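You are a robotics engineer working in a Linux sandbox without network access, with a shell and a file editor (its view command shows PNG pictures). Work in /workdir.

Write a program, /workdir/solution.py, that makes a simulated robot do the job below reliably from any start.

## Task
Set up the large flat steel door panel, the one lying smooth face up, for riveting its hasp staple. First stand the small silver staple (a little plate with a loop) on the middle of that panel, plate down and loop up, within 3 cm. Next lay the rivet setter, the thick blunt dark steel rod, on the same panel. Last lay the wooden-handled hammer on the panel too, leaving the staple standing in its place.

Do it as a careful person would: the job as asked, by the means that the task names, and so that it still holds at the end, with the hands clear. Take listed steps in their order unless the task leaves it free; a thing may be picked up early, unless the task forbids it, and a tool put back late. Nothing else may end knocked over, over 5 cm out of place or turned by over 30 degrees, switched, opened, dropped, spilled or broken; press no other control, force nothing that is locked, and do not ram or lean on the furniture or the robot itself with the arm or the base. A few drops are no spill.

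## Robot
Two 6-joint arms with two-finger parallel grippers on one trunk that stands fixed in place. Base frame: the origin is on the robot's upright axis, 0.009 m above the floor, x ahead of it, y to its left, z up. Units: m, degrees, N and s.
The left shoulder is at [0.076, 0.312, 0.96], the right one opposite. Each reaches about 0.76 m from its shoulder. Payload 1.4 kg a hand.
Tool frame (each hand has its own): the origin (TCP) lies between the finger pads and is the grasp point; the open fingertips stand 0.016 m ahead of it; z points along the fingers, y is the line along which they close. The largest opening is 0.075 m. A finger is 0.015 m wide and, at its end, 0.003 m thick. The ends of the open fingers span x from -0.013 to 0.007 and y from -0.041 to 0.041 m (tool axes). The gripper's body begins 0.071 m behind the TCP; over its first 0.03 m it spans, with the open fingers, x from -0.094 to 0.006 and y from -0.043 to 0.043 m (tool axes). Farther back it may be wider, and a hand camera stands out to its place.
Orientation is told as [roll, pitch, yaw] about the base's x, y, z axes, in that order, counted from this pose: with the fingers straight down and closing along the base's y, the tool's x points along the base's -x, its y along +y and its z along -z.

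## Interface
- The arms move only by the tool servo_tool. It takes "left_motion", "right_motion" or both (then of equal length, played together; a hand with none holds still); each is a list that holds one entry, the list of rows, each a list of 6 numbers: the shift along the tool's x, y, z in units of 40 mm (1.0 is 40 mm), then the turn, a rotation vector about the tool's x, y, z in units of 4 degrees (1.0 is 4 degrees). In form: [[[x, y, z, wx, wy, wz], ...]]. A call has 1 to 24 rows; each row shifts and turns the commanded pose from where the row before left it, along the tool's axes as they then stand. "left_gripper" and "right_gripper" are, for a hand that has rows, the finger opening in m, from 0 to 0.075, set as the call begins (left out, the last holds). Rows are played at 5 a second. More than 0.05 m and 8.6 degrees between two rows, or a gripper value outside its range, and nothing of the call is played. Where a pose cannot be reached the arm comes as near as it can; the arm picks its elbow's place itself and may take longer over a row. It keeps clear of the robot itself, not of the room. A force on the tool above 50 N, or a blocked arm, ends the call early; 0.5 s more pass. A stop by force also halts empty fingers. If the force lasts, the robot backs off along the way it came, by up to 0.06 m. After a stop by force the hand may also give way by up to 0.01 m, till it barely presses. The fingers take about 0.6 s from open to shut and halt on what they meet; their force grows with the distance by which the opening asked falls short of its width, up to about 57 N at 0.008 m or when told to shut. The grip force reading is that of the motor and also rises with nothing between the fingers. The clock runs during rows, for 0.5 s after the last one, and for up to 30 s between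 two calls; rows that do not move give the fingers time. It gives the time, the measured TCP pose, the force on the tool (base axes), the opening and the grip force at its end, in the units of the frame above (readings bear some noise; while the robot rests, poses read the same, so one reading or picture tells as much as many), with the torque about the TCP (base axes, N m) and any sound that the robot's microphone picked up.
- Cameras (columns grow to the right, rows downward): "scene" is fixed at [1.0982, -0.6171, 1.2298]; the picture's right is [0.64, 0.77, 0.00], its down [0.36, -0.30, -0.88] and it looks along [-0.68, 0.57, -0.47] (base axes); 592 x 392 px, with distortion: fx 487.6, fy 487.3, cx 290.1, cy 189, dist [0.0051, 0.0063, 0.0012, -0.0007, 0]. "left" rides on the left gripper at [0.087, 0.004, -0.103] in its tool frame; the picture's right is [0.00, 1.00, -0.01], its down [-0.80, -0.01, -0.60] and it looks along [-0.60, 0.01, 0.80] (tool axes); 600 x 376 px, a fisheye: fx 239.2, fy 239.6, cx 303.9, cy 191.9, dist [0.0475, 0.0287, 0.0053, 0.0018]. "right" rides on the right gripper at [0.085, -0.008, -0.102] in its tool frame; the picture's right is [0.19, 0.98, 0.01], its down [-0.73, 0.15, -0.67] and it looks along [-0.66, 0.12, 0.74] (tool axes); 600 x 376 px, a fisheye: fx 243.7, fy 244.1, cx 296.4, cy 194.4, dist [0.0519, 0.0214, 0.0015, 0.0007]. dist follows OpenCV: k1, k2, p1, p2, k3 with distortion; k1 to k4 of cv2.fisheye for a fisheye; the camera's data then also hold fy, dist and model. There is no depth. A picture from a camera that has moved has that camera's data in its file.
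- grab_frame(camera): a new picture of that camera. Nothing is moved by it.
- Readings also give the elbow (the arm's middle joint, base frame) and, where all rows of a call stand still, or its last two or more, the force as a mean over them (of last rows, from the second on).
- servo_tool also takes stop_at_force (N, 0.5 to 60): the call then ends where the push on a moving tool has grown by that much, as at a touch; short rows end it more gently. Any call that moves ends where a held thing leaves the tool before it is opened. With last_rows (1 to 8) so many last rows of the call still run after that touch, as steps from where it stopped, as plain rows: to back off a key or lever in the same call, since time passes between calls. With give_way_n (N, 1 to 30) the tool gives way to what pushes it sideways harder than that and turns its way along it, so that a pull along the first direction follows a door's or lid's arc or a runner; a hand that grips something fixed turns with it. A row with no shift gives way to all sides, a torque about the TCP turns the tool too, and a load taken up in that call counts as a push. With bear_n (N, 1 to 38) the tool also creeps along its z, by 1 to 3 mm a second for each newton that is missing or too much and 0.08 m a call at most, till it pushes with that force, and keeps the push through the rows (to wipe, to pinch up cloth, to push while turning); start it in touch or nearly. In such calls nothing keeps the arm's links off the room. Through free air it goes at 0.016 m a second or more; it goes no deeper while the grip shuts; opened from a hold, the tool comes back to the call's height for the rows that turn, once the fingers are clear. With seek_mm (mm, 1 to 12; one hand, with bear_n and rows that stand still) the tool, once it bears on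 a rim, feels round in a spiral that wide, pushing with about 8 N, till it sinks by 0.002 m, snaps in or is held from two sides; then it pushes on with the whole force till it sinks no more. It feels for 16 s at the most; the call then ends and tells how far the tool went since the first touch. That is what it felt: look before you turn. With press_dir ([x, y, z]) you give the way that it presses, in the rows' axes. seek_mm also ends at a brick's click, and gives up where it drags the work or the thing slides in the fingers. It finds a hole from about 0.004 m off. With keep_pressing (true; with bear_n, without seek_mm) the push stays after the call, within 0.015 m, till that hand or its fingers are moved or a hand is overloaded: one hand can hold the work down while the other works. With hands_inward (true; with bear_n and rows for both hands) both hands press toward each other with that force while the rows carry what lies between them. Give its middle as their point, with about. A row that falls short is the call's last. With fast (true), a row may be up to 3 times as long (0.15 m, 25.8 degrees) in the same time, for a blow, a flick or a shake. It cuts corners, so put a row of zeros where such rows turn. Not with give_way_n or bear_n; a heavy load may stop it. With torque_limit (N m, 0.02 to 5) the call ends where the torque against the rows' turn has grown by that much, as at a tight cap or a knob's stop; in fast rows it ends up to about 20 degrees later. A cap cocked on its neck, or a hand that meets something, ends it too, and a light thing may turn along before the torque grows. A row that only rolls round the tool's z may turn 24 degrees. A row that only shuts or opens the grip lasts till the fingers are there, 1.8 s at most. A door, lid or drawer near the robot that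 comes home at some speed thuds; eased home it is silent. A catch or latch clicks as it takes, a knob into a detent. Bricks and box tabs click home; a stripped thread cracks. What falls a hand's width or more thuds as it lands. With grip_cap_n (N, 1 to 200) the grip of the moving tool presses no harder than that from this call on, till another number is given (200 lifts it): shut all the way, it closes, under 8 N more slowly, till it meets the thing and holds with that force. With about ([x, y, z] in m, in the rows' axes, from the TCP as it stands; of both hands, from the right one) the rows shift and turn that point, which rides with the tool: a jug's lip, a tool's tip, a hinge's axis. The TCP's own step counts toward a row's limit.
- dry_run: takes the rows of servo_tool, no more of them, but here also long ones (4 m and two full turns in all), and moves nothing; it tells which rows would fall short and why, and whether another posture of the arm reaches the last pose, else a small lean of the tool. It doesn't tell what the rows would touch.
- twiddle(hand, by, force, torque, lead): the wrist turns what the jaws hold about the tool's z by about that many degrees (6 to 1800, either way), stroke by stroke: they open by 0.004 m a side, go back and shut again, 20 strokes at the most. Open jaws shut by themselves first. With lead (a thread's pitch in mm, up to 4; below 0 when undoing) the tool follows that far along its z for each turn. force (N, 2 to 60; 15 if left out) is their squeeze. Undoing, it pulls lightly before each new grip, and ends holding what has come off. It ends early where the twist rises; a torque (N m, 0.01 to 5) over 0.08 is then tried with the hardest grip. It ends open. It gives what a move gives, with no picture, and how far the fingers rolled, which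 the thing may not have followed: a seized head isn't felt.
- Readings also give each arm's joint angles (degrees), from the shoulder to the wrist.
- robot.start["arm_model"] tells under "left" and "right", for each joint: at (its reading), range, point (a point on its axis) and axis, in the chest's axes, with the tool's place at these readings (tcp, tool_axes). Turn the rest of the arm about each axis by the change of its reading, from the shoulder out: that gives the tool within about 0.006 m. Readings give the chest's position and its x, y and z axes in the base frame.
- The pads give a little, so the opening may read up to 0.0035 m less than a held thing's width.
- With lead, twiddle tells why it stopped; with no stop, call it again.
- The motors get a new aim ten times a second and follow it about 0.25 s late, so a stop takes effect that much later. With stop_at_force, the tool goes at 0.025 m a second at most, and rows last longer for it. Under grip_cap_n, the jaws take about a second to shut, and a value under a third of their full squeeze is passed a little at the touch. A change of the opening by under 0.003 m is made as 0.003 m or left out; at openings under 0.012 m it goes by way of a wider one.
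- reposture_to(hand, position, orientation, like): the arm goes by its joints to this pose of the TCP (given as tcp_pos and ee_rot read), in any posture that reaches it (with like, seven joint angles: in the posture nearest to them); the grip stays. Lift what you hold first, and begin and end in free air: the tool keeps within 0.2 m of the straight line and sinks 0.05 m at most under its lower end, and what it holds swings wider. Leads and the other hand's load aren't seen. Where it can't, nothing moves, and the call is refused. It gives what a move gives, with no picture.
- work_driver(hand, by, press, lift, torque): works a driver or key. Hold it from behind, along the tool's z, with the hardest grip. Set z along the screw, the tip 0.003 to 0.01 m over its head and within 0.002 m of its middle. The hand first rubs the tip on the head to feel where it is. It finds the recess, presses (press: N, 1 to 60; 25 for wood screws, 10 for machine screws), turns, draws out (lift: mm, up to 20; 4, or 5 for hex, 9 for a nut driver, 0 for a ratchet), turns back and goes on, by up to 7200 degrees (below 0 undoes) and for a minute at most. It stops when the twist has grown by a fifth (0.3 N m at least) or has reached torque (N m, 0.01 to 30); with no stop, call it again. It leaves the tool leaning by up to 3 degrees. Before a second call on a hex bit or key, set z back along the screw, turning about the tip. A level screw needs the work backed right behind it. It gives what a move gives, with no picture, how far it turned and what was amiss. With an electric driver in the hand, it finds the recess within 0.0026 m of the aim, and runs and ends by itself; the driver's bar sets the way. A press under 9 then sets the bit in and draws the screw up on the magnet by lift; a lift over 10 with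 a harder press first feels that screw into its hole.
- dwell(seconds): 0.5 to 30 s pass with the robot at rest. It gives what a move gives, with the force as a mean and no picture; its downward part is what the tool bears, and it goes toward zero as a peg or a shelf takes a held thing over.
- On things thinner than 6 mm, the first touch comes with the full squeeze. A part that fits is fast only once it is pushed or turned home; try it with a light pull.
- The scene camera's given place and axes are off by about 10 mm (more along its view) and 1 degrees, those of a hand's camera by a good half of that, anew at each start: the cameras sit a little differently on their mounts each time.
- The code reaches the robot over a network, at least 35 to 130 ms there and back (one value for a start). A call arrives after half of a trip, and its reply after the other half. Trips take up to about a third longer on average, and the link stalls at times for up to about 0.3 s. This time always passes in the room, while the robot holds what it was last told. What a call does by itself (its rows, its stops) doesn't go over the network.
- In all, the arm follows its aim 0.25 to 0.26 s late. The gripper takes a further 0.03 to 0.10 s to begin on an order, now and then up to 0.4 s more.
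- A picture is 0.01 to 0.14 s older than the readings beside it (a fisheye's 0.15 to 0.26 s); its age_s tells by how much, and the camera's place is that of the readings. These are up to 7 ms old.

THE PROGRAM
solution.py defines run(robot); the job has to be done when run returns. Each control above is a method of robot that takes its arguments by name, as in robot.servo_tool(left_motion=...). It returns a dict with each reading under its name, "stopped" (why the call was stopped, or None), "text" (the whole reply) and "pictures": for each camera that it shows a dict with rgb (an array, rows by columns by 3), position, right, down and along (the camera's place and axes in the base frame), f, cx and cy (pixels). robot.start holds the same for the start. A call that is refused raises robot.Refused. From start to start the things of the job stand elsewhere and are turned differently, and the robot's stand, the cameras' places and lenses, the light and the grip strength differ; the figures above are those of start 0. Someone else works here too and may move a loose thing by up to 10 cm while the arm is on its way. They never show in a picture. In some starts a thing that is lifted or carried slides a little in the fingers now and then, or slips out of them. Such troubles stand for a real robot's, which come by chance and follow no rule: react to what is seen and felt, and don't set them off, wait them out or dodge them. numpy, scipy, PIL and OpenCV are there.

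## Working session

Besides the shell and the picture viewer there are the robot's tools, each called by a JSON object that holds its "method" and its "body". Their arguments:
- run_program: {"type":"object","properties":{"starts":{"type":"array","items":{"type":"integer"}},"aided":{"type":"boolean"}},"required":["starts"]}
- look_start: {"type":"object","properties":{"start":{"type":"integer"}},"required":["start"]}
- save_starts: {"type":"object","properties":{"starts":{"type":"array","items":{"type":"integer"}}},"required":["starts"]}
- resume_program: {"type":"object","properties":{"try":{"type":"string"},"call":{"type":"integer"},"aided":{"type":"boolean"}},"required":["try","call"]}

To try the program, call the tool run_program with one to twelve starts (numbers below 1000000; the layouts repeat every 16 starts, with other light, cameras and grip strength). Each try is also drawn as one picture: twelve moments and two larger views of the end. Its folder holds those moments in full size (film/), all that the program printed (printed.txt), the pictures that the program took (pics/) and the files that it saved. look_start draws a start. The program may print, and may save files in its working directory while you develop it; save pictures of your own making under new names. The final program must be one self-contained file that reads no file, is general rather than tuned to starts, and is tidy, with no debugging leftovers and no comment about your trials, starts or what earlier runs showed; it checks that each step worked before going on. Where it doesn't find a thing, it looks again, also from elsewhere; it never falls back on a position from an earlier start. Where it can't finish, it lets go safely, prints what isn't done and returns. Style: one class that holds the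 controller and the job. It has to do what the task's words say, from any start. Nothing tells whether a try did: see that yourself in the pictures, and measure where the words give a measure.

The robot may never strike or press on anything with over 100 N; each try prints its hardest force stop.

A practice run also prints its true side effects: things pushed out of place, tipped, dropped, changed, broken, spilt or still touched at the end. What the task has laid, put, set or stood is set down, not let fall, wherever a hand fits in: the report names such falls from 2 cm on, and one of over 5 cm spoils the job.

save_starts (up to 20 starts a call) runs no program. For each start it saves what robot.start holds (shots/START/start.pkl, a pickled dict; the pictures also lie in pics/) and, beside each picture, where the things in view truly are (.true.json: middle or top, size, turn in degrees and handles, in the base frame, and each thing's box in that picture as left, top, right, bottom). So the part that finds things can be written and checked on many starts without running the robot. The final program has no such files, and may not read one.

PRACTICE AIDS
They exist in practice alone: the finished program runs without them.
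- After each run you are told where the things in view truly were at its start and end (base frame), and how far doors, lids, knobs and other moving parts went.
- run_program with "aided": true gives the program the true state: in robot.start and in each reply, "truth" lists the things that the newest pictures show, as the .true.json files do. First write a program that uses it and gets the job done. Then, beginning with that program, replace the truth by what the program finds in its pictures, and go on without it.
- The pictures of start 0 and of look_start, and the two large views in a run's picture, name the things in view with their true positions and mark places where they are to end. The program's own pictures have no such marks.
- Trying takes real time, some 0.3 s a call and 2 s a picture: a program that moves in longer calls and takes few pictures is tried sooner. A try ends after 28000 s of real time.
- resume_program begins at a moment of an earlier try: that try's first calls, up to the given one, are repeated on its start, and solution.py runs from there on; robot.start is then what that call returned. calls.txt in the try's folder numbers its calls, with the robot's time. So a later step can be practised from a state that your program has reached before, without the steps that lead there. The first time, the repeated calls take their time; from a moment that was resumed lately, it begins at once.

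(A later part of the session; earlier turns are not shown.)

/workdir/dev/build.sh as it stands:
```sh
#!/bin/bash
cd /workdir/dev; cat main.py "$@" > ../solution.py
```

```bash
cd /workdir/dev; sed -n 830,1180p main.py
```

```text
        """The places that are most worth a close look, by all the wide views that show them."""
        leads = []
        for thing in likeliest_first(thing for view, target in views for thing in self.sightings(name, view, target, 0.28, 10)):
            if thing.likeness > 0.7 * thing.model.likely and all(apart(thing.origin, lead.origin) > 0.03 for lead in leads):
                showing = [view for view, _ in views if self.shows(view, thing)]
                thing.likeness = np.mean([fit_thing(thing, view, self.panel).likeness for view in showing] or thing.likeness)
                leads.append(thing)
        return [lead for lead in likeliest_first(leads)[:3] if lead.likeness > 0.7 * lead.model.likely]

    def shows(self, view, thing):
        return steepness(view, thing.origin) > 0.35 and in_sight(view, self.panel, bulk(thing, self.panel)[:12, :3]).mean() > 0.7

    def look_for(self, name, point, height, turn):
        """The best sighting of a thing, if any, in a new picture of the place round the point."""
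        hand = min(HANDS, key=lambda hand: apart(point, SHOULDER[hand]))
        for panel_checked in (False, True):
            self.park(OTHER_HAND[hand])
            self.travel(hand, self.viewpoint(hand, point, height, bearing(hand, point) + turn), 0.075 if height == CLOSE else 0.0)
            view = self.look(hand)
            if panel_checked or not view.astray:
                return next(iter(self.sightings(name, view, point, 0.13, 6)), None)
            self.find_panel()

    def inspect(self, expected, vantages):
        """Look round where a thing is expected, from each (height, turn) in turn, until a close look shows it clearly.

        Gives a list of that sighting, or else of the faint ones that bear each other out.
        """
        model, earlier, faint = expected.model, [expected], []
        for height, turn in vantages:
            point = expected.origin
            for _ in range(2):
                thing = self.look_for(expected.name, point, height, turn)
                if thing is None or thing.likeness < 0.8 * model.likely:
                    break
                again = any(apart(thing.origin, other.origin) < 0.015 for other in earlier)
                earlier.append(thing)
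                if height == CLOSE and apart(thing.origin, point) < 0.045:
                    if thing.likeness > (model.likely if again else model.sure):
                        return [thing]
                    faint += [thing] * again
                    break
                point, height = thing.origin, CLOSE
        return faint

    def search(self, name, found):
        """Add to the sightings found by following the leads from ever wider views of the bench, twice over if need be."""
        model = MODELS[name]
        for stations in SURVEYS * 2:
            for lead in self.leads(name, [view for station in stations for view in self.survey(*station)]):
                found += self.inspect(lead, ((CLOSE, 0), (HIGH, 0)) if lead.likeness > model.likely else ((HIGH, 0),))
                if any(thing.likeness > model.sure for thing in found):
                    break
            if any(thing.likeness > model.likely for thing in found):
                break
            if stations is SURVEYS[-1]:
                self.surveys.clear()

    def locate(self, name):
        """Find a thing by a close look: where it was last known, or else anywhere on the bench."""
        known = self.things.pop(name, None)
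        found = self.inspect(known, ((CLOSE, 0), (HIGH, 0), (CLOSE, 35), (CLOSE, -35))) if known else []
        if not any(thing.likeness > thing.model.likely for thing in found):
            for thing in found:
                thing.likeness *= 1.25  # it is where it was expected
            if known:
                self.surveys.clear()
            self.search(name, found)
        if not found:
            raise RuntimeError(f"the {name} was not found")
        self.things[name] = likeliest_first(found)[0]
        return self.things[name]

    # Planning

    def obstacles(self, name):
        return np.vstack([np.zeros((0, 4))] + [bulk(thing, self.panel) for thing in self.things.values() if thing.name != name])

    def in_place(self, thing):
        if thing.name == "staple":
            return apart(thing.origin, panel_middle(self.panel)) < 0.024
        return panel_margin(self.panel, bulk(thing, self.panel)[:, :3]).min() > -0.005 and panel_margin(self.panel, thing.origin) > 0.025

    def hand_gap(self, hand, pose, opening, thing):
        """Least room round the open hand as it takes or leaves the thing."""
        balls = hand_bulk(pose, opening, self.camera_body(hand))
        camera = balls[:1]
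        beside = balls if panel_margin(self.panel, pose[:3]) < 0 else camera
        return min(gap_between(balls, self.obstacles(thing.name)), gap_to_panel(self.panel, beside),
                   gap_between(camera, bulk(thing, self.panel)), camera[0, 2] - camera[0, 3] - self.bench)

    def hand_on(self, thing, grasp):
        """The pose at which the fingers' pads cross the thing's middle height, with their tips just over its underside."""
        lean, way = np.radians(grasp.lean), unit(grasp.turn)[0]
        height = thing.model.tip_height + tip_drop(grasp.lean)
        back = (height - 0.0135 * self.panel[4]) * np.tan(lean) + 0.002 / np.cos(lean)
        place = thing.origin + thing.axes @ [grasp.grip * self.panel[4] - way * back, 0, height]
        return make_pose(place, grasp.lean - way * thing.tilt, thing.yaw + grasp.turn)

    def droop(self, grasp):
        """How far the hammer's head can sink if it turns in the fingers, until the camera stops its handle."""
        swing = max(CAMERA_LEAN - grasp.lean, 0) if unit(grasp.turn)[0] > 0 else 60
        return -1.3 * grasp.grip * self.panel[4] * np.sin(np.radians(swing))

    def grasps(self, thing, failed):
        """Every feasible way to take the thing, each with its cost. Ways like those that have failed cost more."""
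        for hand, grip, flip, lean in product(HANDS, thing.model.grips, (0, 180), range(8, 53, 3)):
            aside = wrap(thing.yaw + flip - bearing(hand, thing.origin))
            grasp = SimpleNamespace(hand=hand, grip=grip, lean=lean, turn=bearing(hand, thing.origin) + aside - thing.yaw)
            pose = grasp.pose = self.hand_on(thing, grasp)
            if self.reaches(hand, pose) and self.reaches(hand, raised(pose, self.panel[2] + CARRY_GAP - thing.origin[2])):
                gap = self.hand_gap(hand, pose, thing.model.opening, thing)
                grasp.cost = (lean / 30 + (aside / 90) ** 2 + 300 * max(0.012 - gap, 0) + 100 * self.droop(grasp)
                              + sum(plan.grip == grip and np.abs(pose - plan.grasp)[3:].max() < 10 for plan in failed))
                yield grasp

    def staple_spots(self, grasp):
        """The nearest to the middle that this grasp can stand the staple, if at all, with its cost."""
        middle = panel_middle(self.panel)
        heading = bearing(grasp.hand, middle)
        for short, tilt in product((0, 0.004, 0.008, 0.012, 0.016, 0.02, 0.04, 0.06, 0.09), (0, 5, 10, 15, 20)):
            origin = middle - (short + SKID) * unit(heading) + 0.011 * np.sin(np.radians(tilt)) * UP
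            spot = make_thing("staple", origin, heading - grasp.turn, -tilt * unit(grasp.turn)[0])
            pose = self.hand_on(spot, grasp)
            if self.reaches(grasp.hand, raised(pose, CARRY_GAP), 1.5) and self.hand_gap(grasp.hand, pose, 0.02, spot) > 0.003:
                return [(200 * short + tilt / 15, spot)]
        return []

    def tool_spots(self, thing):
        """Places where the tool lies wholly on the panel and well clear of the rest, with their costs, best first."""
        spots, others, axes = [], self.obstacles(thing.name), yaw_axes(self.panel[3])
        for u in np.arange(-0.2, 0.21, 0.02):
            for v in np.arange(-0.12, 0.121, 0.01):
                origin = self.panel[:3] + self.panel[4] * axes @ [u, v, 0]
                for yaw in thing.yaw + wrap(self.panel[3] - thing.yaw, 15) + np.arange(-90, 91, 15):
                    spot = make_thing(thing.name, origin, yaw)
                    balls = bulk(spot, self.panel)
                    inside = (panel_margin(self.panel, balls[:, :3]) - balls[:, 3]).min()
                    gap = gap_between(balls, others)
                    if inside > 0.004 and gap > 0.025:
                        cost = (4 * apart(origin, thing.origin) + abs(yaw - thing.yaw) / 90 + 60 * max(0.07 - gap, 0)
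                                + 40 * max(0.02 - inside, 0) + 30 * max(0.075 - panel_margin(self.panel, origin), 0))
                        spots.append((cost, spot))
        return sorted(spots, key=lambda entry: entry[0])[:250]

    def carry_height(self, thing, grasp, release):
        """How far to raise the grasp so that the thing and the hand pass over the panel and whatever is on the way."""
        held = np.vstack([bulk(thing, self.panel), hand_bulk(grasp.pose, 0.025, self.camera_body(grasp.hand))])
        rise = self.panel[2] + CARRY_GAP - (held[:, 2] - held[:, 3]).min()
        others = self.obstacles(thing.name)
        held[:, :3] -= grasp.pose[:3]
        for step in np.linspace(0, release - grasp.pose, 25):
            balls = in_room(held, grasp.pose[:3] + step[:3] * [1, 1, 0], yaw_axes(step[5]))
            near = np.linalg.norm(balls[:, None, :2] - others[:, :2], axis=2) < balls[:, 3:] + others[:, 3] + 0.015
            need = others[:, 2] + others[:, 3] + CARRY_GAP - (balls[:, 2:3] - balls[:, 3:])
            rise = need[near].max(initial=rise)
        return rise + self.droop(grasp)

    def plan(self, thing, failed=()):
        """The cheapest way to bring a thing to its place: the hand, its poses to grasp and release, and the carry's rise."""
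        best = SimpleNamespace(cost=np.inf)
        spots = [] if thing.name == "staple" else self.tool_spots(thing)
        for grasp in sorted(self.grasps(thing, failed), key=lambda grasp: grasp.cost):
            for cost, spot in self.staple_spots(grasp) if thing.name == "staple" else spots:
                cost += grasp.cost
                if cost >= best.cost:
                    break
                release = self.hand_on(spot, grasp)
                if not self.reaches(grasp.hand, raised(release, CARRY_GAP), 1.5):
                    continue
                rise = self.carry_height(thing, grasp, release)
                cost += 60 * max(thing.origin[2] + rise - self.panel[2] - CARRY_GAP, 0)
                cost += 150 * max(0.012 - self.hand_gap(grasp.hand, release, thing.model.opening, spot), 0)
                if cost < best.cost:
                    best = SimpleNamespace(cost=cost, hand=grasp.hand, grip=grasp.grip, origin=thing.origin,
                                           grasp=grasp.pose, release=release, rise=rise)
        if best.cost == np.inf:
            raise RuntimeError(f"no hand can bring the {thing.name} to its place")
        return best

    # Handling

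    def shift_of(self, thing, view):
        """How far the thing lies from its known place in a view from just over it. None if it is gone."""
        if not self.shows(view, thing):
            return np.zeros(3)
        seen = fit_thing(thing, view, self.panel, 0.012)
        if seen.likeness < 0.75 * thing.model.likely or abs(wrap(seen.yaw - thing.yaw, 180)) > 25:
            return None
        shift = (seen.origin - thing.origin) * [1, 1, 0]
        depth = (thing.origin - view.place) * [1, 1, 0] / apart(thing.origin, view.place)
        return shift - (shift @ depth) * depth * np.interp(steepness(view, thing.origin), (0.42, 0.7), (1, 0))

    def take(self, thing, plan, doubt):
        """Grasp the thing. With doubt, only if a last look from over it still shows it. True if the hand holds it."""
        hand = plan.hand
        self.park(OTHER_HAND[hand])
        camera = plan.grasp[:3] + tool_axes(plan.grasp) @ self.camera_body(hand)
        self.travel(hand, raised(plan.grasp, max(plan.rise, 0.035, thing.origin[2] + HOVER - camera[2])), thing.model.opening)
        shift = self.shift_of(thing, self.look(hand))
        if shift is not None:
            thing.origin += shift
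            plan.grasp[:3] += shift
        elif doubt:
            return False
        approach = raised(plan.grasp, 0.028)
        approach[:3] -= thing.model.run_in * thing.axes[:, 0]
        self.move(hand, approach, speed=0.06)
        self.settle(hand, approach, 0.004)
        self.play({hand: self.aim[hand] + plan.grasp - self.pose(hand)}, speed=0.04)
        if self.settle(hand, plan.grasp, 0.002) > 0.01:
            self.play({hand: self.reading(hand)}, speed=0.06)
            if -0.045 < panel_margin(self.panel, plan.grasp[:3]) < 0:
                self.rake(hand)
            return False
        self.play({hand: raised(self.reading(hand), 0.003 * (self.lag(hand) > 0.011))}, rest=4, grip=0.0)
        return self.holds(hand, thing)

    def rake(self, hand):
        """Draw the open fingers, one of which has come down on the panel, away from it, and the thing between them too."""
        away = np.r_[off_panel(self.panel, self.pose(hand)[:3]), 0, 0, 0]
        self.play({hand: raised(self.aim[hand] + 0.05 * away, -0.018)}, speed=0.03)

        least, most = thing.model.widths
        return least < self.opening(hand) < most and not self.state["stopped"]

    def bear(self, hand, thing, pose, speed):
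        """Move the held thing, and learn the load from how the arm sags until it is high enough. False if the thing is lost."""
        for _ in range(4):
            self.move(hand, pose, speed=speed)
            low = pose[2] - self.pose(hand)[2]
            self.load[hand] -= 0.8 * np.clip(low / sag(hand, pose)[2], -2, 2)
            if low < 0.004 or not self.holds(hand, thing):
                break
        return self.holds(hand, thing)

    def carry(self, thing, plan):
        """Carry the thing low to its place and set it down. True if it got there.

        If it slides in the fingers short of the panel, or meets something, it is put back instead.
        """
        hand, width, lifted = plan.hand, self.opening(plan.hand), raised(plan.grasp, plan.rise)
        over = raised(plan.release, thing.origin[2] + plan.rise - self.panel[2])
        forward = (over - lifted)[:2] / max(apart(over, lifted), 0.001)
        ways = np.linspace(lifted, over, int(apart(over, lifted) / 0.035) + 2)
        self.load[hand] = thing.model.weight * self.panel[4] ** 3
        for leg, way in enumerate(ways):
            if not self.bear(hand, thing, way, 0.1 if leg else 0.06):
                return False
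            pose = self.pose(hand)
            sliding = abs(self.opening(hand) - width) > 0.0015 and panel_margin(self.panel, pose[:3]) < 0
            if sliding or leg and (way - pose)[:2] @ forward > 0.011:
                if all(self.bear(hand, thing, back, 0.1) for back in ways[:leg][::-1]):
                    self.touch_down(hand, plan.grasp)
                return False
        self.touch_down(hand, plan.release)
        return True

    def touch_down(self, hand, pose):
        """Lower the hand to the pose, and on in short steps until what it holds rests on something."""
        self.move(hand, raised(pose, 0.004), speed=0.04)
        trim = (pose - self.pose(hand)) * [1, 1, 0, 1, 1, 1] * 0.7
        self.load[hand] = 0.0
        aim = self.aim_for(hand, pose) + trim
        for _ in range(15):
            if self.state["stopped"]:
                break
            before = self.reading(hand)[2]
            self.play({hand: aim}, speed=0.03)
            if before - self.reading(hand)[2] < 0.0009 and self.lag(hand) > TOUCH_LAG:
                break
            aim = raised(self.aim[hand], -0.003)
        self.play({hand: raised(self.reading(hand), -0.001)}, speed=0.04)

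    def let_go(self, hand):
        self.load[hand], self.holder, width = 0.0, None, self.opening(hand)
        for extra in (0.006, 0.024):
            self.play({hand: self.aim[hand]}, rest=2, grip=np.clip(width + extra, 0.013, 0.075))
        self.move(hand, raised(self.pose(hand), 0.045), speed=0.06)

    def follow(self, thing, plan):
        """Note where the hand has taken the thing."""
        pose = self.pose(plan.hand)
        turn = pose[5] - plan.grasp[5]
        origin = pose[:3] + yaw_axes(turn) @ (thing.origin - plan.grasp[:3])
        self.things[thing.name] = restings(thing.name, self.panel, origin, thing.yaw + turn)[0]

    def rehearse(self, plan):
        """Look from over the release, to learn the arm's error in that posture."""
        self.park(OTHER_HAND[plan.hand])
        self.travel(plan.hand, raised(plan.release, 0.07))
        self.look(plan.hand)

    def bring(self, name):
        """Bring a thing to its place, again and again until a close look shows it there. True if it was there already."""
        failed, extra_rise = [], 0.0
        for attempt in range(ATTEMPTS + 1):
            thing = self.locate(name)
            if self.in_place(thing):
                return attempt == 0
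            if attempt == ATTEMPTS:
                raise RuntimeError(f"the {name} did not get to its place")
            plan = self.plan(thing, failed)
            plan.rise += extra_rise
            if self.take(thing, plan, doubt=all(apart(thing.origin, other.origin) > 0.015 for other in failed)):
                self.holder = plan.hand
                if not self.carry(thing, plan) and self.holds(plan.hand, thing):
                    extra_rise = min(extra_rise + 0.01, 0.03)
                self.follow(thing, plan)
            else:
                failed.append(plan)
            self.let_go(plan.hand)

    def clear_away(self):
        """Set down what a hand still holds, and take both hands away from the work."""
        if self.holder:
            self.touch_down(self.holder, raised(self.pose(self.holder), -CARRY_GAP))
            self.let_go(self.holder)
        for hand in HANDS:
            self.park(hand)

    def run(self):
        to_do = list(MODELS)
        try:
            self.find_panel()
            for name in reversed(to_do):
                self.locate(name)
            self.rehearse(self.plan(self.things["staple"]))
            for _ in range(4):
                to_do, untouched = list(MODELS), True
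                while to_do:
                    untouched &= self.bring(to_do[0])
                    to_do.pop(0)
                if untouched:
                    break
        except (RuntimeError, self.robot.Refused) as trouble:
            print(f"Not done: placing the {', '.join(to_do)} on the panel, as {trouble}.")
        try:
            self.clear_away()
        except self.robot.Refused as trouble:
            print(f"Not done: taking the hands away, as {trouble}.")


def run(robot):
    RivetingSetUp(robot).run()
```

```bash
cd /workdir/dev; python - <<'E'
s=open('main.py').read()
old="""speed=0.03)

        least, most = thing.model.widths"""
assert s.count(old)==1
s=s.replace(old,"""speed=0.03)

    def holds(self, hand, thing):
        least, most = thing.model.widths""")
open('main.py','w').write(s)
E
diff old/main_v2.py main.py | head -250; cat exp3.py; cat tracer.py
```

```text
317a318,324
> def off_panel(panel, point):
>     """The direction that leads away from the panel across its nearest edge."""
>     place = on_panel_axes(panel, point)
>     nearest = np.argmin(PANEL_HALF * panel[4] - np.abs(place))
>     return np.sign(place[nearest]) * yaw_axes(panel[3])[:, nearest]
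> 
> 
451c458
< #   bulk: the room it takes, as balls
---
> #   bulk, balance: the room it takes, as balls, and the place along x of its centre of mass
459c466
<         grips=(0.0,), opening=0.026, tip_height=0.006, run_in=0.0, widths=(0.0004, 0.02), weight=0.0),
---
>         balance=0.0, grips=(0.0,), opening=0.026, tip_height=0.006, run_in=0.0, widths=(0.0004, 0.02), weight=0.0),
463c470
<         grips=(0.0,), opening=0.052, tip_height=0.004, run_in=0.0, widths=(0.016, 0.036), weight=3.0),
---
>         balance=0.0, grips=(0.0,), opening=0.052, tip_height=0.004, run_in=0.0, widths=(0.016, 0.036), weight=3.0),
468c475,476
<         grips=(-0.029, -0.05, -0.07, -0.09), opening=0.052, tip_height=0.003, run_in=0.03, widths=(0.013, 0.032), weight=3.8),
---
>         balance=-0.018, grips=(-0.029, -0.05, -0.07, -0.09), opening=0.052, tip_height=0.003, run_in=0.03,
>         widths=(0.013, 0.032), weight=3.8),
472,475c480,484
< def make_thing(name, origin, yaw, tilt=0.0):
<     """A thing that rests on its origin. A tilt raises its -x end."""
<     axes = yaw_axes(yaw) @ turn_axes([0, np.radians(tilt), 0])
<     return SimpleNamespace(name=name, model=MODELS[name], origin=np.array(origin, float), yaw=yaw, tilt=tilt, axes=axes, likeness=0.0)
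---
> def make_thing(name, origin, yaw, tilt=0.0, roll=0.0):
>     """A thing that rests on its origin. A tilt raises its -x end, a roll its +y side."""
>     axes = Rotation.from_euler("xyz", (roll, tilt, yaw), degrees=True).as_matrix()
>     return SimpleNamespace(name=name, model=MODELS[name], origin=np.array(origin, float), axes=axes,
>                            yaw=yaw, tilt=tilt, roll=roll, likeness=0.0)
482,489c491,502
< def resting(name, panel, point, yaw):
<     """A thing as it comes to rest over this point. The hammer's handle may be propped up by the panel's edge."""
<     thing = make_thing(name, np.r_[point[:2], surface_height(panel, point)], yaw)
<     if name != "hammer":
<         return thing
<     along = np.arange(0.035, 0.24, 0.003) * panel[4]
<     props = along[panel_margin(panel, thing.origin - along[:, None] * unit(yaw)) > -0.005]
<     return make_thing(name, thing.origin, yaw, np.degrees(0.88 * (panel[2] - thing.origin[2]) / props.min(initial=np.inf)))
---
> def restings(name, panel, point, yaw):
>     """The ways in which a thing may lie over this point: flat, or propped up by the panel's edge."""
>     flat = make_thing(name, np.r_[point[:2], surface_height(panel, point)], yaw)
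>     balls = bulk(flat, panel)
>     props = (panel[2] - flat.origin[2]) * (panel_margin(panel, balls[:, :3]) > -balls[:, 3])
>     if name == "staple" or not props.any():
>         return [flat]
>     slopes = np.array(list(product(np.linspace(-0.6, 0.6, 41), repeat=2)))
>     lifts = (props - panel[4] * slopes @ flat.model.bulk[:, :2].T).max(axis=1)
>     lowest = np.argmin(lifts + flat.model.balance * slopes[:, 0] + 1e-4 * np.abs(slopes).sum(axis=1))
>     tilt, roll = np.degrees(np.arctan(slopes[lowest] * [-1, 1]))
>     return [flat, make_thing(name, flat.origin + lifts[lowest] * UP, yaw, tilt, roll)]
584c597
<     while len(guesses) < count and best.max() > 0:
---
>     for _ in range(count):
586c599,600
<         guesses.append(resting(name, panel, spots[row, column], model.yaws[np.argmax(scores[:, row, column])]))
---
>         if best[row, column] > 0:
>             guesses += restings(name, panel, spots[row, column], model.yaws[np.argmax(scores[:, row, column])])
612c626
<     thing = make_thing(name, spots[best[1:]], yaws[best[0]], guess.tilt)
---
>     thing = make_thing(name, spots[best[1:]], yaws[best[0]], guess.tilt, guess.roll)
811c825,826
<         fits = [fit_thing(guess, view, self.panel) for guess in thing_guesses(name, view, self.panel, centre, radius, count)]
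---
>         fits = [fit_thing(guess, view, self.panel, 0.02 if guess.tilt or guess.roll else 0.009)
>                 for guess in thing_guesses(name, view, self.panel, centre, radius, count)]
835c850
<                 return self.sightings(name, view, point, 0.13, 6)[:1]
---
>                 return next(iter(self.sightings(name, view, point, 0.13, 6)), None)
839,840c854,858
<         """Look round where a thing is expected, from each (height, turn) in turn, until a close look shows it. Else None."""
<         name, model, earlier = expected.name, expected.model, [expected]
---
>         """Look round where a thing is expected, from each (height, turn) in turn, until a close look shows it clearly.
> 
>         Gives a list of that sighting, or else of the faint ones that bear each other out.
>         """
>         model, earlier, faint = expected.model, [expected], []
844,845c862,863
<                 thing = next(iter(self.look_for(name, point, height, turn)), None)
<                 if thing is None or thing.likeness < 0.85 * model.likely:
---
>                 thing = self.look_for(expected.name, point, height, turn)
>                 if thing is None or thing.likeness < 0.8 * model.likely:
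846a865,866
>                 again = any(apart(thing.origin, other.origin) < 0.015 for other in earlier)
>                 earlier.append(thing)
848d867
<                     again = any(apart(thing.origin, other.origin) < 0.015 for other in earlier)
850,851c869,870
<                         return thing
<                     earlier.append(thing)
---
>                         return [thing]
>                     faint += [thing] * again
853d871
<                 earlier.append(thing)
855c873
<         return None
---
>         return faint
857,860c875,878
<     def search(self, name):
<         """Follow the leads from ever wider views of the bench."""
<         for stations in SURVEYS:
<             found = []
---
>     def search(self, name, found):
>         """Add to the sightings found by following the leads from ever wider views of the bench, twice over if need be."""
>         model = MODELS[name]
>         for stations in SURVEYS * 2:
862,868c880,886
<                 thing = self.inspect(lead, ((CLOSE, 0), (HIGH, 0)) if lead.likeness > lead.model.likely else ((HIGH, 0),))
<                 if thing and thing.likeness > thing.model.sure:
<                     return thing
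<                 found += [thing] if thing else []
<             if found:
<                 return likeliest_first(found)[0]
<         return None
---
>                 found += self.inspect(lead, ((CLOSE, 0), (HIGH, 0)) if lead.likeness > model.likely else ((HIGH, 0),))
>                 if any(thing.likeness > model.sure for thing in found):
>                     break
>             if any(thing.likeness > model.likely for thing in found):
>                 break
>             if stations is SURVEYS[-1]:
>                 self.surveys.clear()
873,879c891,898
<         thing = known and self.inspect(known, ((CLOSE, 0), (HIGH, 0), (CLOSE, 35), (CLOSE, -35)))
<         for fresh_views in (known is not None, True):
<             if not thing:
<                 if fresh_views:
<                     self.surveys.clear()
<                 thing = self.search(name)
<         if not thing:
---
>         found = self.inspect(known, ((CLOSE, 0), (HIGH, 0), (CLOSE, 35), (CLOSE, -35))) if known else []
>         if not any(thing.likeness > thing.model.likely for thing in found):
>             for thing in found:
>                 thing.likeness *= 1.25  # it is where it was expected
>             if known:
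>                 self.surveys.clear()
>             self.search(name, found)
>         if not found:
881,882c900,901
<         self.things[name] = thing
<         return thing
---
>         self.things[name] = likeliest_first(found)[0]
>         return self.things[name]
985c1004,1005
<                     best = SimpleNamespace(cost=cost, hand=grasp.hand, grip=grasp.grip, grasp=grasp.pose, release=release, rise=rise)
---
>                     best = SimpleNamespace(cost=cost, hand=grasp.hand, grip=grasp.grip, origin=thing.origin,
>                                            grasp=grasp.pose, release=release, rise=rise)
1021c1041,1043
<             self.move(hand, approach, speed=0.06)
---
>             self.play({hand: self.reading(hand)}, speed=0.06)
>             if -0.045 < panel_margin(self.panel, plan.grasp[:3]) < 0:
>                 self.rake(hand)
1025a1048,1052
>     def rake(self, hand):
>         """Draw the open fingers, one of which has come down on the panel, away from it, and the thing between them too."""
>         away = np.r_[off_panel(self.panel, self.pose(hand)[:3]), 0, 0, 0]
>         self.play({hand: raised(self.aim[hand] + 0.05 * away, -0.018)}, speed=0.03)
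> 
1089c1116
<         self.things[thing.name] = resting(thing.name, self.panel, origin, thing.yaw + turn)
---
>         self.things[thing.name] = restings(thing.name, self.panel, origin, thing.yaw + turn)[0]
1108c1135
<             if self.take(thing, plan, doubt=all(apart(plan.grasp, other.grasp) > 0.015 for other in failed)):
---
>             if self.take(thing, plan, doubt=all(apart(thing.origin, other.origin) > 0.015 for other in failed)):
class Dropper(Traced):
    def __init__(s,robot):
        super().__init__(robot); s.rng=np.random.default_rng(int(abs(robot.start['pictures']['left']['f'])*1000)+SEED); s.drops={'setter':1,'hammer':1}
    def carry(s,thing,plan):
        if s.drops.get(thing.name,0)>0:
            s.drops[thing.name]-=1
            hand=plan.hand; lifted=raised(plan.grasp,plan.rise); over=raised(plan.release,thing.origin[2]+plan.rise-s.panel[2])
            m=s.rng.uniform(*{'setter':(-.026,.0),'hammer':(-.06,.01)}[thing.name])
            s.load[hand]=thing.model.weight*s.panel[4]**3
            ways=np.linspace(lifted,over,200); w=next((w for w in ways if panel_margin(s.panel,w[:3]+yaw_axes(w[5]-lifted[5])@(thing.origin-plan.grasp[:3]))>m),ways[-1])
            for way in np.linspace(lifted,w,int(apart(w,lifted)/.035)+2):
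                if not s.bear(hand,thing,way,.08): return False
            s.say('DROP',thing.name,'margin %.3f'%m)
            s.load[hand]=0; s.play({hand:s.aim[hand]},rest=3,grip=.05); s.state['stopped']='dropped'
            return False
        return super().carry(thing,plan)
Traced0=Traced; Traced=Dropper; SEED=0
def _run(s):
    s.find_panel()
    for n in ('setter','hammer'):
        try: s.bring(n)
        except RuntimeError as e: print(e); s.say('FAILED',e)
    s.clear_away()
Dropper.run=_run


import pickle, time, traceback
class Traced(RivetingSetUp):
    def __init__(s,robot):
        super().__init__(robot); s.log=[]; s.out=[]; s.tag='P'; s.t0=time.process_time()
    def say(s,*a): s.out.append('%6.1f '%s.state['t']+' '.join(str(x) for x in a))
    def th(s,t): return None if t is None else '%s %s yaw %.0f%s L %.2f'%(t.name,np.round(t.origin,3),t.yaw,' tilt %.0f roll %.0f'%(t.tilt,t.roll) if t.tilt or t.roll else '',t.likeness)
    def note(s,tag,hand,pose):
        s.say('     ',tag,'off',np.round((s.pose(hand)-pose)*[1e3,1e3,1e3,1,1,1],1),'lag',np.round((s.reading(hand)-s.aim[hand])[:3]*1e3,1),'w',s.opening(hand),'load %.1f'%s.load[hand])
    def shot(s,hand):
        r=super().shot(hand); s.log.append(dict(tag=s.tag,cam=hand,pic=dict(r[1]),pose=r[2],opening=r[3])); return r
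    def look(s,hand):
        v=super().look(hand); s.log[-1].update(placed=(v.place,v.axes,s.panel.copy()),mount=s.mount[hand]); v.index=len(s.log)-1
        s.say('   look',v.index,hand,s.tag,'gain %.0f'%v.gain,'ASTRAY'*bool(v.astray),'panel',np.round(s.panel,3)); return v
    def play(s,aims,**k):
        ok=super().play(aims,**k)
        if not ok: s.say('!!',s.state['stopped'],[l for l in s.state['text'].split('\n') if 'reach' in l])
        if s.tag=='down': s.note('step',list(aims)[0],s.end)
        return ok
    def find_panel(s):
        s.tag='P'; super().find_panel(); s.say('panel',np.round(s.panel,3),'shots',len(s.log),s.mount)
    def survey(s,*a): s.tag='S'; return super().survey(*a)
    def sightings(s,name,view,*a):
        r=super().sightings(name,view,*a); s.log[view.index].setdefault('things',[]).extend((t.name,t.origin.copy(),t.axes,t.likeness) for t in r[:1])
        s.say('    seen',view.index,' | '.join(s.th(t) for t in r[:2])); return r
    def leads(s,name,views):
        r=super().leads(name,views); s.say('  leads',' | '.join(s.th(t) for t in r)); return r
    def look_for(s,name,point,height,turn):
        s.tag='%s_%s%d'%(name[:2],'close' if height==CLOSE else 'high',turn); return super().look_for(name,point,height,turn)
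    def locate(s,name):
        t=super().locate(name); s.say('LOCATED',s.th(t),'IN PLACE' if s.in_place(t) else '', 'mid %.3f margin %.3f'%(apart(t.origin,panel_middle(s.panel)),panel_margin(s.panel,bulk(t,s.panel)[:,:3]).min())); return t
    def plan(s,thing,*a):
        p=super().plan(thing,*a); s.say('PLAN',thing.name,p.hand,'cost %.1f rise %.3f'%(p.cost,p.rise),np.round(p.grasp,3),np.round(p.release,3),'gap %.3f'%s.hand_gap(p.hand,p.grasp,thing.model.opening,thing)); return p
    def rehearse(s,p): s.tag='rehearse'; return super().rehearse(p)
    def shift_of(s,thing,view):
        r=super().shift_of(thing,view); f=fit_thing(thing,view,s.panel,.012); s.log[view.index]['things']=[(f.name,f.origin,f.axes,f.likeness)]
        s.say('    shift',None if r is None else np.round(r*1e3,1),'shows',s.shows(view,thing),'steep %.2f'%steepness(view,thing.origin),s.th(f)); return r
    def take(s,thing,plan,doubt):
        s.tag=thing.name[:2]+'_hover'; r=super().take(thing,plan,doubt); s.note('TAKEN' if r else 'NOT TAKEN',plan.hand,plan.grasp); return r
    def settle(s,hand,pose,within):
        r=super().settle(hand,pose,within)
        if within<.003: s.note('settled',hand,pose)
        return r
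    def bear(s,hand,thing,pose,speed):
        r=super().bear(hand,thing,pose,speed); s.note('bear' if r else 'LOST',hand,pose); return r
    def touch_down(s,hand,pose):
        s.tag='down'; s.end=pose; super().touch_down(hand,pose); s.tag=''
def run(robot):
    np.set_printoptions(suppress=True,linewidth=200,precision=4)
    j=Traced(robot)
    try: j.run()
    except Exception: j.out.append(traceback.format_exc()); raise
    finally:
        j.say('END cpu %.0f'%(time.process_time()-j.t0),'pictures',len(j.log))
        pickle.dump(j.log,open('log.pkl','wb')); open('trace.txt','w').write('\n'.join(j.out)+'\n')
```

```bash
cd /workdir/dev; ./build.sh tracer.py exp3.py; python -c "
import sys; sys.path.insert(0,'..'); import solution"
```

```text
(no output)
```

{"method": "run_program", "body": {"starts": [6,10,8], "aided": true}}

```text
start 6: the program ran to its end; ended at 249 s after 167 calls; force stops 0; side effects: none; picture: runs/019_start6/film.png
truly, at the start (base frame, m): hasp staple middle [0.492, 0.263, 0.837], turned 174.0 degrees; steel cabinet door panel middle [0.652, -0.042, 0.843], turned -85.0 degrees; rivet snap middle [0.665, 0.319, 0.841], turned -85.0 degrees; ball-pein hammer middle [0.598, -0.436, 0.839], turned 11.0 degrees; tape measure middle [0.526, 0.275, 0.638], turned -85.0 degrees; left drawer middle [0.6, 0.385, 0.627], slid to 0.0551 (shut 0.0, open 0.345); pliers middle [0.521, 0.514, 0.613], turned -77.0 degrees; steel backing bar middle [0.717, 0.589, 0.841], turned -85.0 degrees
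truly, at the end (base frame, m): hasp staple middle [0.492, 0.263, 0.837], turned 174.0 degrees; steel cabinet door panel middle [0.651, -0.04, 0.843], turned -85.0 degrees; rivet snap middle [0.571, 0.128, 0.875], turned -59.0 degrees; ball-pein hammer middle [0.567, -0.131, 0.872], turned 78.0 degrees; old punched disc middle [0.647, 0.368, 0.826], turned 55.0 degrees; old punched disc middle [0.644, 0.339, 0.826], turned -55.0 degrees; old punched disc middle [0.68, 0.371, 0.826], turned -23.0 degrees; old punched disc middle [0.676, 0.343, 0.826], turned -27.0 degrees; old punched disc middle [0.671, 0.297, 0.826], turned -118.0 degrees; old punched disc middle [0.695, 0.409, 0.826], turned -16.0 degrees
truly, parts that move: left drawer slides from 0 (shut) to 345 (open) mm: 55.1 at the start, 55.1 to 55.1 on the way, 55.1 at the end; hinge leaf turns from 0 (shut) to -180 (open) degrees: 0 at the start, 0 to 0 on the way, 0 at the end; hinge leaf turns from 0 (shut) to -180 (open) degrees: -57.9 at the start, -57.9 to -57.9 on the way, -57.9 at the end; hinge leaf turns from 0 (shut) to -180 (open) degrees: 0 at the start, 0 to 0 on the way, 0 at the end; hinge leaf turns from 0 (shut) to -180 (open) degrees: 0 at the start, 0 to 0 on the way, 0 at the end; hinge leaf turns from 0 (shut) to -180 (open) degrees: -86 at the start, -86 to -86 on the way, -86 at the end; hinge leaf turns from 0 (shut) to -180 (open) degrees: -53.9 at the start, -53.9 to -53.9 on the way, -53.9 at the end; hinge leaf turns from 0 (shut) to -180 (open) degrees: 0 at the start, 0 to 0 on the way, 0 at the end

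start 10: the program ran to its end; ended at 184 s after 122 calls; force stops 0; side effects: none; picture: runs/019_start10/film.png
truly, at the start (base frame, m): hasp staple middle [0.434, 0.3, 0.844], turned -72.0 degrees; steel cabinet door panel middle [0.551, 0.007, 0.85], turned 4.0 degrees; rivet snap middle [0.541, 0.351, 0.849], turned -86.0 degrees; ball-pein hammer middle [0.455, -0.435, 0.846], turned 6.0 degrees; left drawer middle [0.532, 0.423, 0.633], slid to 0.0 (shut 0.0, open 0.349); steel backing bar middle [0.598, 0.623, 0.847], turned -86.0 degrees; black hinge middle [0.593, -0.635, 0.841], turned -148.0 degrees; black hinge middle [0.602, -0.633, 0.834], turned -148.0 degrees; hinge leaf middle [0.595, -0.638, 0.837], turned to -14.5 degrees (shut 0.0, open -180.0); hinge leaf middle [0.578, -0.652, 0.845], turned to 0.0 degrees (shut 0.0, open -180.0); hinge leaf middle [0.559, -0.662, 0.842], turned to 0.0 degrees (shut 0.0, open -180.0); black hinge middle [0.58, -0.653, 0.843], turned -134.0 degrees; hinge leaf middle [0.606, -0.639, 0.845], turned to -86.8 degrees (shut 0.0, open -180.0); black hinge middle [0.562, -0.663, 0.84], turned -135.0 degrees; black hinge middle [0.658, -0.602, 0.837], turned -143.0 degrees; hinge leaf middle [0.641, -0.618, 0.84], turned to 0.0 degrees (shut 0.0, open -180.0)
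truly, at the end (base frame, m): hasp staple middle [0.434, 0.3, 0.844], turned -72.0 degrees; steel cabinet door panel middle [0.551, 0.007, 0.85], turned 4.0 degrees; rivet snap middle [0.496, 0.091, 0.883], turned -73.0 degrees; ball-pein hammer middle [0.488, -0.085, 0.88], turned 3.0 degrees; old punched disc middle [0.539, 0.373, 0.834], turned -39.0 degrees; punched disc middle [0.532, 0.319, 0.834], turned -29.0 degrees; old punched disc middle [0.565, 0.379, 0.834], turned 49.0 degrees; old punched disc middle [0.547, 0.296, 0.834], turned -31.0 degrees; old punched disc middle [0.573, 0.381, 0.834], turned -6.0 degrees; old punched disc middle [0.576, 0.396, 0.834], turned -50.0 degrees; punched disc middle [0.578, 0.422, 0.834], turned -56.0 degrees; punched disc middle [0.578, 0.411, 0.834], turned -44.0 degrees; old punched disc middle [0.581, 0.433, 0.834], turned -45.0 degrees; punched disc middle [0.581, 0.384, 0.834], turned -112.0 degrees; punched disc middle [0.587, 0.401, 0.834], turned -71.0 degrees; old punched disc middle [0.592, 0.423, 0.834], turned -4.0 degrees
truly, parts that move: left drawer slides from 0 (shut) to 349 (open) mm: 0 at the start, 0 to 0 on the way, 0 at the end; hinge leaf turns from 0 (shut) to -180 (open) degrees: -14.5 at the start, -14.5 to -14.5 on the way, -14.5 at the end; hinge leaf turns from 0 (shut) to -180 (open) degrees: 0 at the start, 0 to 0 on the way, 0 at the end; hinge leaf turns from 0 (shut) to -180 (open) degrees: 0 at the start, 0 to 0 on the way, 0 at the end; hinge leaf turns from 0 (shut) to -180 (open) degrees: -86.8 at the start, -86.8 to -86.8 on the way, -86.8 at the end; hinge leaf turns from 0 (shut) to -180 (open) degrees: 0 at the start, 0 to 0 on the way, 0 at the end; hinge leaf turns from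 0 (shut) to -180 (open) degrees: -58.8 at the start, -58.8 to -58.8 on the way, -58.8 at the end; hinge leaf turns from 0 (shut) to -180 (open) degrees: 0 at the start, 0 to 0 on the way, 0 at the end

start 8: the program ran to its end; ended at 165 s after 115 calls; force stops 0; side effects: none; picture: runs/019_start8/film.png
truly, at the start (base frame, m): hasp staple middle [0.443, 0.355, 0.863], turned 149.0 degrees; steel cabinet door panel middle [0.486, -0.08, 0.869], turned -98.0 degrees; rivet snap middle [0.597, 0.267, 0.867], turned -97.0 degrees; ball-pein hammer middle [0.391, -0.533, 0.865], turned 12.0 degrees; small tin middle [0.515, 0.785, 0.884], turned -97.0 degrees; black hinge middle [0.465, -0.732, 0.859], turned -153.0 degrees; hinge leaf middle [0.466, -0.734, 0.856], turned to 0.0 degrees (shut 0.0, open -180.0); black hinge middle [0.477, -0.731, 0.853], turned -156.0 degrees; black hinge middle [0.537, -0.712, 0.855], turned -153.0 degrees; hinge leaf middle [0.538, -0.714, 0.853], turned to 0.0 degrees (shut 0.0, open -180.0); hinge leaf middle [0.447, -0.746, 0.859], turned to 0.0 degrees (shut 0.0, open -180.0); hinge leaf middle [0.517, -0.725, 0.858], turned to 0.0 degrees (shut 0.0, open -180.0); hinge leaf middle [0.48, -0.738, 0.864], turned to -86.8 degrees (shut 0.0, open -180.0); black hinge middle [0.449, -0.748, 0.856], turned -145.0 degrees; black hinge middle [0.52, -0.726, 0.856], turned -119.0 degrees; hinge leaf middle [0.428, -0.754, 0.859], turned to 0.0 degrees (shut 0.0, open -180.0)
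truly, at the end (base frame, m): hasp staple middle [0.443, 0.355, 0.863], turned 149.0 degrees; steel cabinet door panel middle [0.486, -0.08, 0.869], turned -98.0 degrees; rivet snap middle [0.547, 0.098, 0.902], turned 94.0 degrees; ball-pein hammer middle [0.469, -0.164, 0.9], turned -52.0 degrees; old punched disc middle [0.586, 0.292, 0.852], turned -90.0 degrees; punched disc middle [0.607, 0.295, 0.852], turned 0.0 degrees; old punched disc middle [0.625, 0.332, 0.852], turned -81.0 degrees; black hinge middle [0.465, -0.732, 0.859], turned -153.0 degrees; hinge leaf middle [0.428, -0.754, 0.859], turned to 0.0 degrees (shut 0.0, open -180.0); hinge leaf middle [0.447, -0.746, 0.859], turned to 0.0 degrees (shut 0.0, open -180.0); black hinge middle [0.429, -0.755, 0.856], turned -147.0 degrees; hinge leaf middle [0.413, -0.763, 0.856], turned to -58.3 degrees (shut 0.0, open -180.0); black hinge middle [0.405, -0.768, 0.861], turned -58.0 degrees; black hinge middle [0.449, -0.748, 0.856], turned -145.0 degrees; old punched disc middle [0.645, 0.351, 0.852], turned -28.0 degrees; black hinge middle [0.477, -0.731, 0.853], turned -156.0 degrees
truly, parts that move: hinge leaf turns from 0 (shut) to -180 (open) degrees: 0 at the start, 0 to 0 on the way, 0 at the end; hinge leaf turns from 0 (shut) to -180 (open) degrees: 0 at the start, 0 to 0 on the way, 0 at the end; hinge leaf turns from 0 (shut) to -180 (open) degrees: 0 at the start, 0 to 0 on the way, 0 at the end; hinge leaf turns from 0 (shut) to -180 (open) degrees: 0 at the start, 0 to 0 on the way, 0 at the end; hinge leaf turns from 0 (shut) to -180 (open) degrees: -86.8 at the start, -86.8 to -86.8 on the way, -86.8 at the end; hinge leaf turns from 0 (shut) to -180 (open) degrees: 0 at the start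, 0 to 0 on the way, 0 at the end; hinge leaf turns from 0 (shut) to -180 (open) degrees: -58.3 at the start, -58.3 to -58.3 on the way, -58.3 at the end; left drawer slides from 0 (shut) to 356 (open) mm: 0 at the start, 0 to 0 on the way, 0 at the end
```

```bash
cd /workdir; for s in 6 10 8; do echo == $s; grep -E "LOCATED|PLAN|TAKEN|LOST|!!|leads|shift|ASTRAY|DROP|FAILED|END" runs/019_start$s/trace.txt | cut -c1-200; done; cp dev/main.py dev/old/main_v3.py
```

```text
== 6
  21.4   leads setter [0.669 0.318 0.831] yaw -3 L 0.32 | setter [ 0.457 -0.643  0.831] yaw 87 L 0.32
  37.8 LOCATED setter [0.668 0.319 0.831] yaw 175 L 0.47  mid 0.362 margin -0.103
  37.8 PLAN setter left cost 1.9 rise 0.046 [  0.662   0.32    0.852   0.    -32.     -4.687] [  0.643   0.139   0.884   0.    -32.    -11.021] gap 0.054
  46.1     shift [-2.4 -2.4  0. ] shows True steep 0.70 setter [0.666 0.317 0.831] yaw 172 L 0.40
  56.4       TAKEN off [-0.5  0.  -1.2 -0.2  0.2  0.1] lag [0.  0.3 0.4] w 0.0263 load 0.0
  63.0 DROP setter margin -0.022
  71.9 LOCATED setter [0.624 0.365 0.832] yaw 38 L 0.58  mid 0.406 margin -0.161
  71.9 PLAN setter left cost 2.0 rise 0.047 [  0.62    0.362   0.853   0.    -26.     37.5  ] [  0.582   0.134   0.885   0.    -26.     33.816] gap 0.066
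  76.2     shift [ 2.4 12.   0. ] shows True steep 0.73 setter [0.627 0.377 0.832] yaw 38 L 0.57
  84.1       TAKEN off [-0.7 -0.4 -4.4  0.2  0.1 -0.1] lag [-0.9 -0.3 -2.8] w 0.0272 load 0.0
 112.6 LOCATED setter [0.575 0.134 0.864] yaw 29 L 0.56 IN PLACE mid 0.196 margin 0.066
 112.6   leads hammer [ 0.446 -0.673  0.832] yaw 99 L 0.38 | hammer [ 0.718 -0.412  0.832] yaw 10 L 0.37 | hammer [ 0.478 -0.466  0.832] yaw 276 L 0.27
 133.1 LOCATED hammer [ 0.719 -0.41   0.832] yaw 10 L 0.49  mid 0.375 margin -0.146
 133.1 PLAN hammer right cost 5.4 rise 0.061 [  0.613  -0.43    0.851   0.    -41.     10.5  ] [  0.662  -0.186   0.883   0.    -41.     34.048] gap 0.012
 136.8     shift [-1.4 -2.2  0. ] shows True steep 0.48 hammer [ 0.71  -0.414  0.832] yaw 10 L 0.36
 145.1       TAKEN off [-0.7 -0.4 -0.3 -0.   0.1 -0. ] lag [-0.3 -0.3  0.3] w 0.0261 load 0.0
 153.5 DROP hammer margin -0.036
 161.2 LOCATED hammer [ 0.726 -0.35   0.832] yaw 18 L 0.47  mid 0.317 margin -0.117
 161.2 PLAN hammer right cost 4.9 rise 0.055 [  0.667  -0.37    0.851   0.    -41.     18.5  ] [  0.582  -0.062   0.883   0.    -41.     78.999] gap 0.012
 164.9     shift [-1.3  0.4  0. ] shows True steep 0.56 hammer [ 0.724 -0.35   0.832] yaw 23 L 0.42
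 174.4       TAKEN off [ 0.5 -0.6  1.7 -0.3  0.   0.2] lag [-0.1 -1.   0.5] w 0.0236 load 0.0
 196.3 LOCATED hammer [ 0.731 -0.347  0.832] yaw 20 L 0.49  mid 0.317 margin -0.122
 196.3 PLAN hammer right cost 4.9 rise 0.055 [  0.672  -0.369   0.851   0.    -41.     20.   ] [  0.581  -0.061   0.883   0.    -41.     79.235] gap 0.012
 200.2     shift [-4.2  0.4  0. ] shows True steep 0.55 hammer [ 0.723 -0.349  0.832] yaw 20 L 0.41
 209.7       TAKEN off [ 0.6 -0.2 -4.1 -0.2  0.3  0.1] lag [ 0.  -0.9 -2.4] w 0.0241 load 0.0
 244.5 LOCATED hammer [0.595 0.001 0.863] yaw 76 L 0.51 IN PLACE mid 0.070 margin 0.034
 249.2 END cpu 20 pictures 27
== 10
  21.2   leads setter [ 0.581 -0.421  0.835] yaw 103 L 0.33 | setter [0.546 0.349 0.835] yaw 172 L 0.33
  36.8 LOCATED setter [0.545 0.352 0.834] yaw 172 L 0.70  mid 0.342 margin -0.184
  36.8 PLAN setter left cost 1.4 rise 0.047 [ 0.543  0.353  0.855  0.    -8.    -7.5  ] [  0.498   0.094   0.887   0.     -8.    -11.073] gap 0.107
  39.1    look 12 left se_hover gain 0 ASTRAY panel [0.552 0.005 0.866 3.927 1.147]
  39.1     shift [1.2 2.4 0. ] shows True steep 0.86 setter [0.547 0.355 0.834] yaw 175 L 0.61
  44.7       TAKEN off [-1.   0.4 -0.1 -0.1  0.1  0.1] lag [ 0.   0.1 -0.2] w 0.0265 load 0.0
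  54.4 DROP setter margin -0.017
  61.0 LOCATED setter [0.522 0.219 0.835] yaw 15 L 0.53  mid 0.211 margin -0.053
  61.0 PLAN setter left cost 1.1 rise 0.047 [ 0.52   0.218  0.855  0.    -8.    15.   ] [ 0.497  0.092  0.887  0.    -8.    19.054] gap 0.011
  64.9     shift [1.2 2.4 0. ] shows True steep 0.85 setter [0.524 0.221 0.835] yaw 15 L 0.61
  71.6       TAKEN off [-2.1  0.3 -1.2  0.   0.1  0.1] lag [-1.  -0.4  0. ] w 0.0265 load 0.0
  92.3 LOCATED setter [0.501 0.087 0.867] yaw 15 L 0.63 IN PLACE mid 0.093 margin 0.075
  92.3   leads hammer [ 0.583 -0.417  0.835] yaw 6 L 0.46 | hammer [ 0.844 -0.424  0.835] yaw 182 L 0.33 | hammer [0.598 0.461 0.835] yaw 280 L 0.26
 103.6 LOCATED hammer [ 0.585 -0.419  0.835] yaw 7 L 0.52  mid 0.431 margin -0.295
 103.6 PLAN hammer right cost 3.5 rise 0.052 [  0.546  -0.424   0.854   0.    -41.      7.   ] [  0.563  -0.086   0.886   0.    -41.      4.146] gap 0.014
 107.0     shift [-4.5  1.7  0. ] shows True steep 0.59 hammer [ 0.578 -0.418  0.835] yaw 8 L 0.38
 116.7       TAKEN off [ 1.1 -0.9  0.7 -0.1 -0.2 -0.2] lag [-0.1 -0.7  0.2] w 0.0226 load 0.0
 133.1 DROP hammer margin -0.004
 140.7 LOCATED hammer [ 0.593 -0.179  0.856] yaw 2 tilt 3 roll 28 L 0.46  mid 0.195 margin -0.061
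 140.7 PLAN hammer right cost 8.0 rise 0.051 [  0.555  -0.189   0.875   0.    -37.566   1.5  ] [  0.563  -0.085   0.886   0.    -41.      3.985] gap -0.002
 149.0     shift [-0.8  1.3  0. ] shows True steep 0.59 hammer [ 0.592 -0.178  0.856] yaw 0 tilt 3 roll 28 L 0.47
 156.9       TAKEN off [-2.7  3.8  9.7  0.6 -0.2  0.4] lag [-0.1  0.7 -2.1] w 0.0203 load 0.0
 179.6 LOCATED hammer [ 0.608 -0.079  0.867] yaw 2 L 0.36 IN PLACE mid 0.109 margin 0.040
 184.1 END cpu 22 pictures 21
== 8
  22.7   leads setter [0.598 0.266 0.851] yaw 165 L 0.37 | setter [ 0.531 -0.506  0.851] yaw 102 L 0.31
  29.9 LOCATED setter [0.6   0.267 0.851] yaw 162 L 0.63  mid 0.364 margin -0.094
  29.9 PLAN setter left cost 1.6 rise 0.048 [  0.596   0.268   0.872   0.    -26.    -17.812] [  0.569   0.098   0.905   0.    -26.    -23.525] gap 0.045
  33.3     shift [ 9.4 -3.5  0. ] shows True steep 0.69 setter [0.61  0.263 0.851] yaw 162 L 0.61
  38.7       TAKEN off [ 0.8 -0.2 -1.7  0.2  0.3 -0.1] lag [ 0.2 -0.3 -0.1] w 0.0272 load 0.0
  45.0 DROP setter margin -0.012
  53.7 LOCATED setter [0.586 0.265 0.852] yaw 8 L 0.52  mid 0.360 margin -0.095
  53.7 PLAN setter left cost 1.5 rise 0.048 [  0.582   0.264   0.873   0.    -23.      7.5  ] [  0.545   0.098   0.906   0.    -23.      6.37 ] gap 0.037
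  56.9     shift [-2.4  0.   0. ] shows True steep 0.73 setter [0.584 0.265 0.852] yaw 10 L 0.60
  63.4       TAKEN off [ 0.8  0.9  1.6 -0.1 -0.7  0.2] lag [ 1.3  0.  -0.1] w 0.0275 load 0.0
  83.7 LOCATED setter [0.541 0.105 0.885] yaw 0 L 0.50 IN PLACE mid 0.193 margin 0.075
  83.7   leads hammer [ 0.52  -0.513  0.852] yaw 10 L 0.47 | hammer [ 0.765 -0.579  0.852] yaw 174 L 0.33 | hammer [0.303 0.286 0.852] yaw 82 L 0.30
  95.1 LOCATED hammer [ 0.526 -0.51   0.852] yaw 14 L 0.55  mid 0.430 margin -0.251
  95.1 PLAN hammer right cost 4.2 rise 0.055 [  0.487  -0.519   0.871   0.    -38.     13.5  ] [  0.54   -0.205   0.904   0.    -38.     21.271] gap 0.017
 100.2     shift [-2.5  0.7  0. ] shows True steep 0.55 hammer [ 0.521 -0.51   0.852] yaw 12 L 0.45
 107.6       TAKEN off [ 0.4 -1.1  1.2 -0.3 -0.1  0.2] lag [-0.5  0.   0.1] w 0.0228 load 0.0
 116.4 DROP hammer margin 0.002
 126.3 LOCATED hammer [ 0.561 -0.421  0.853] yaw 3 L 0.52  mid 0.348 margin -0.108
 126.3 PLAN hammer right cost 3.6 rise 0.055 [  0.522  -0.423   0.873   0.    -38.      3.   ] [  0.527  -0.248   0.905   0.    -38.    -53.348] gap 0.017
 130.6     shift [-4.9  0.4  0. ] shows True steep 0.58 hammer [ 0.552 -0.421  0.853] yaw 4 L 0.40
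 138.0       TAKEN off [ 1.6 -0.6  1.2 -0.1 -0.3 -0. ] lag [-0.3  0.3  0.1] w 0.0228 load 0.0
 161.1 LOCATED hammer [ 0.551 -0.276  0.886] yaw 306 L 0.65 IN PLACE mid 0.205 margin 0.050
 164.8 END cpu 18 pictures 21
```

```bash
cd /workdir/dev; ./build.sh tracer.py
```

```text
(no output)
```

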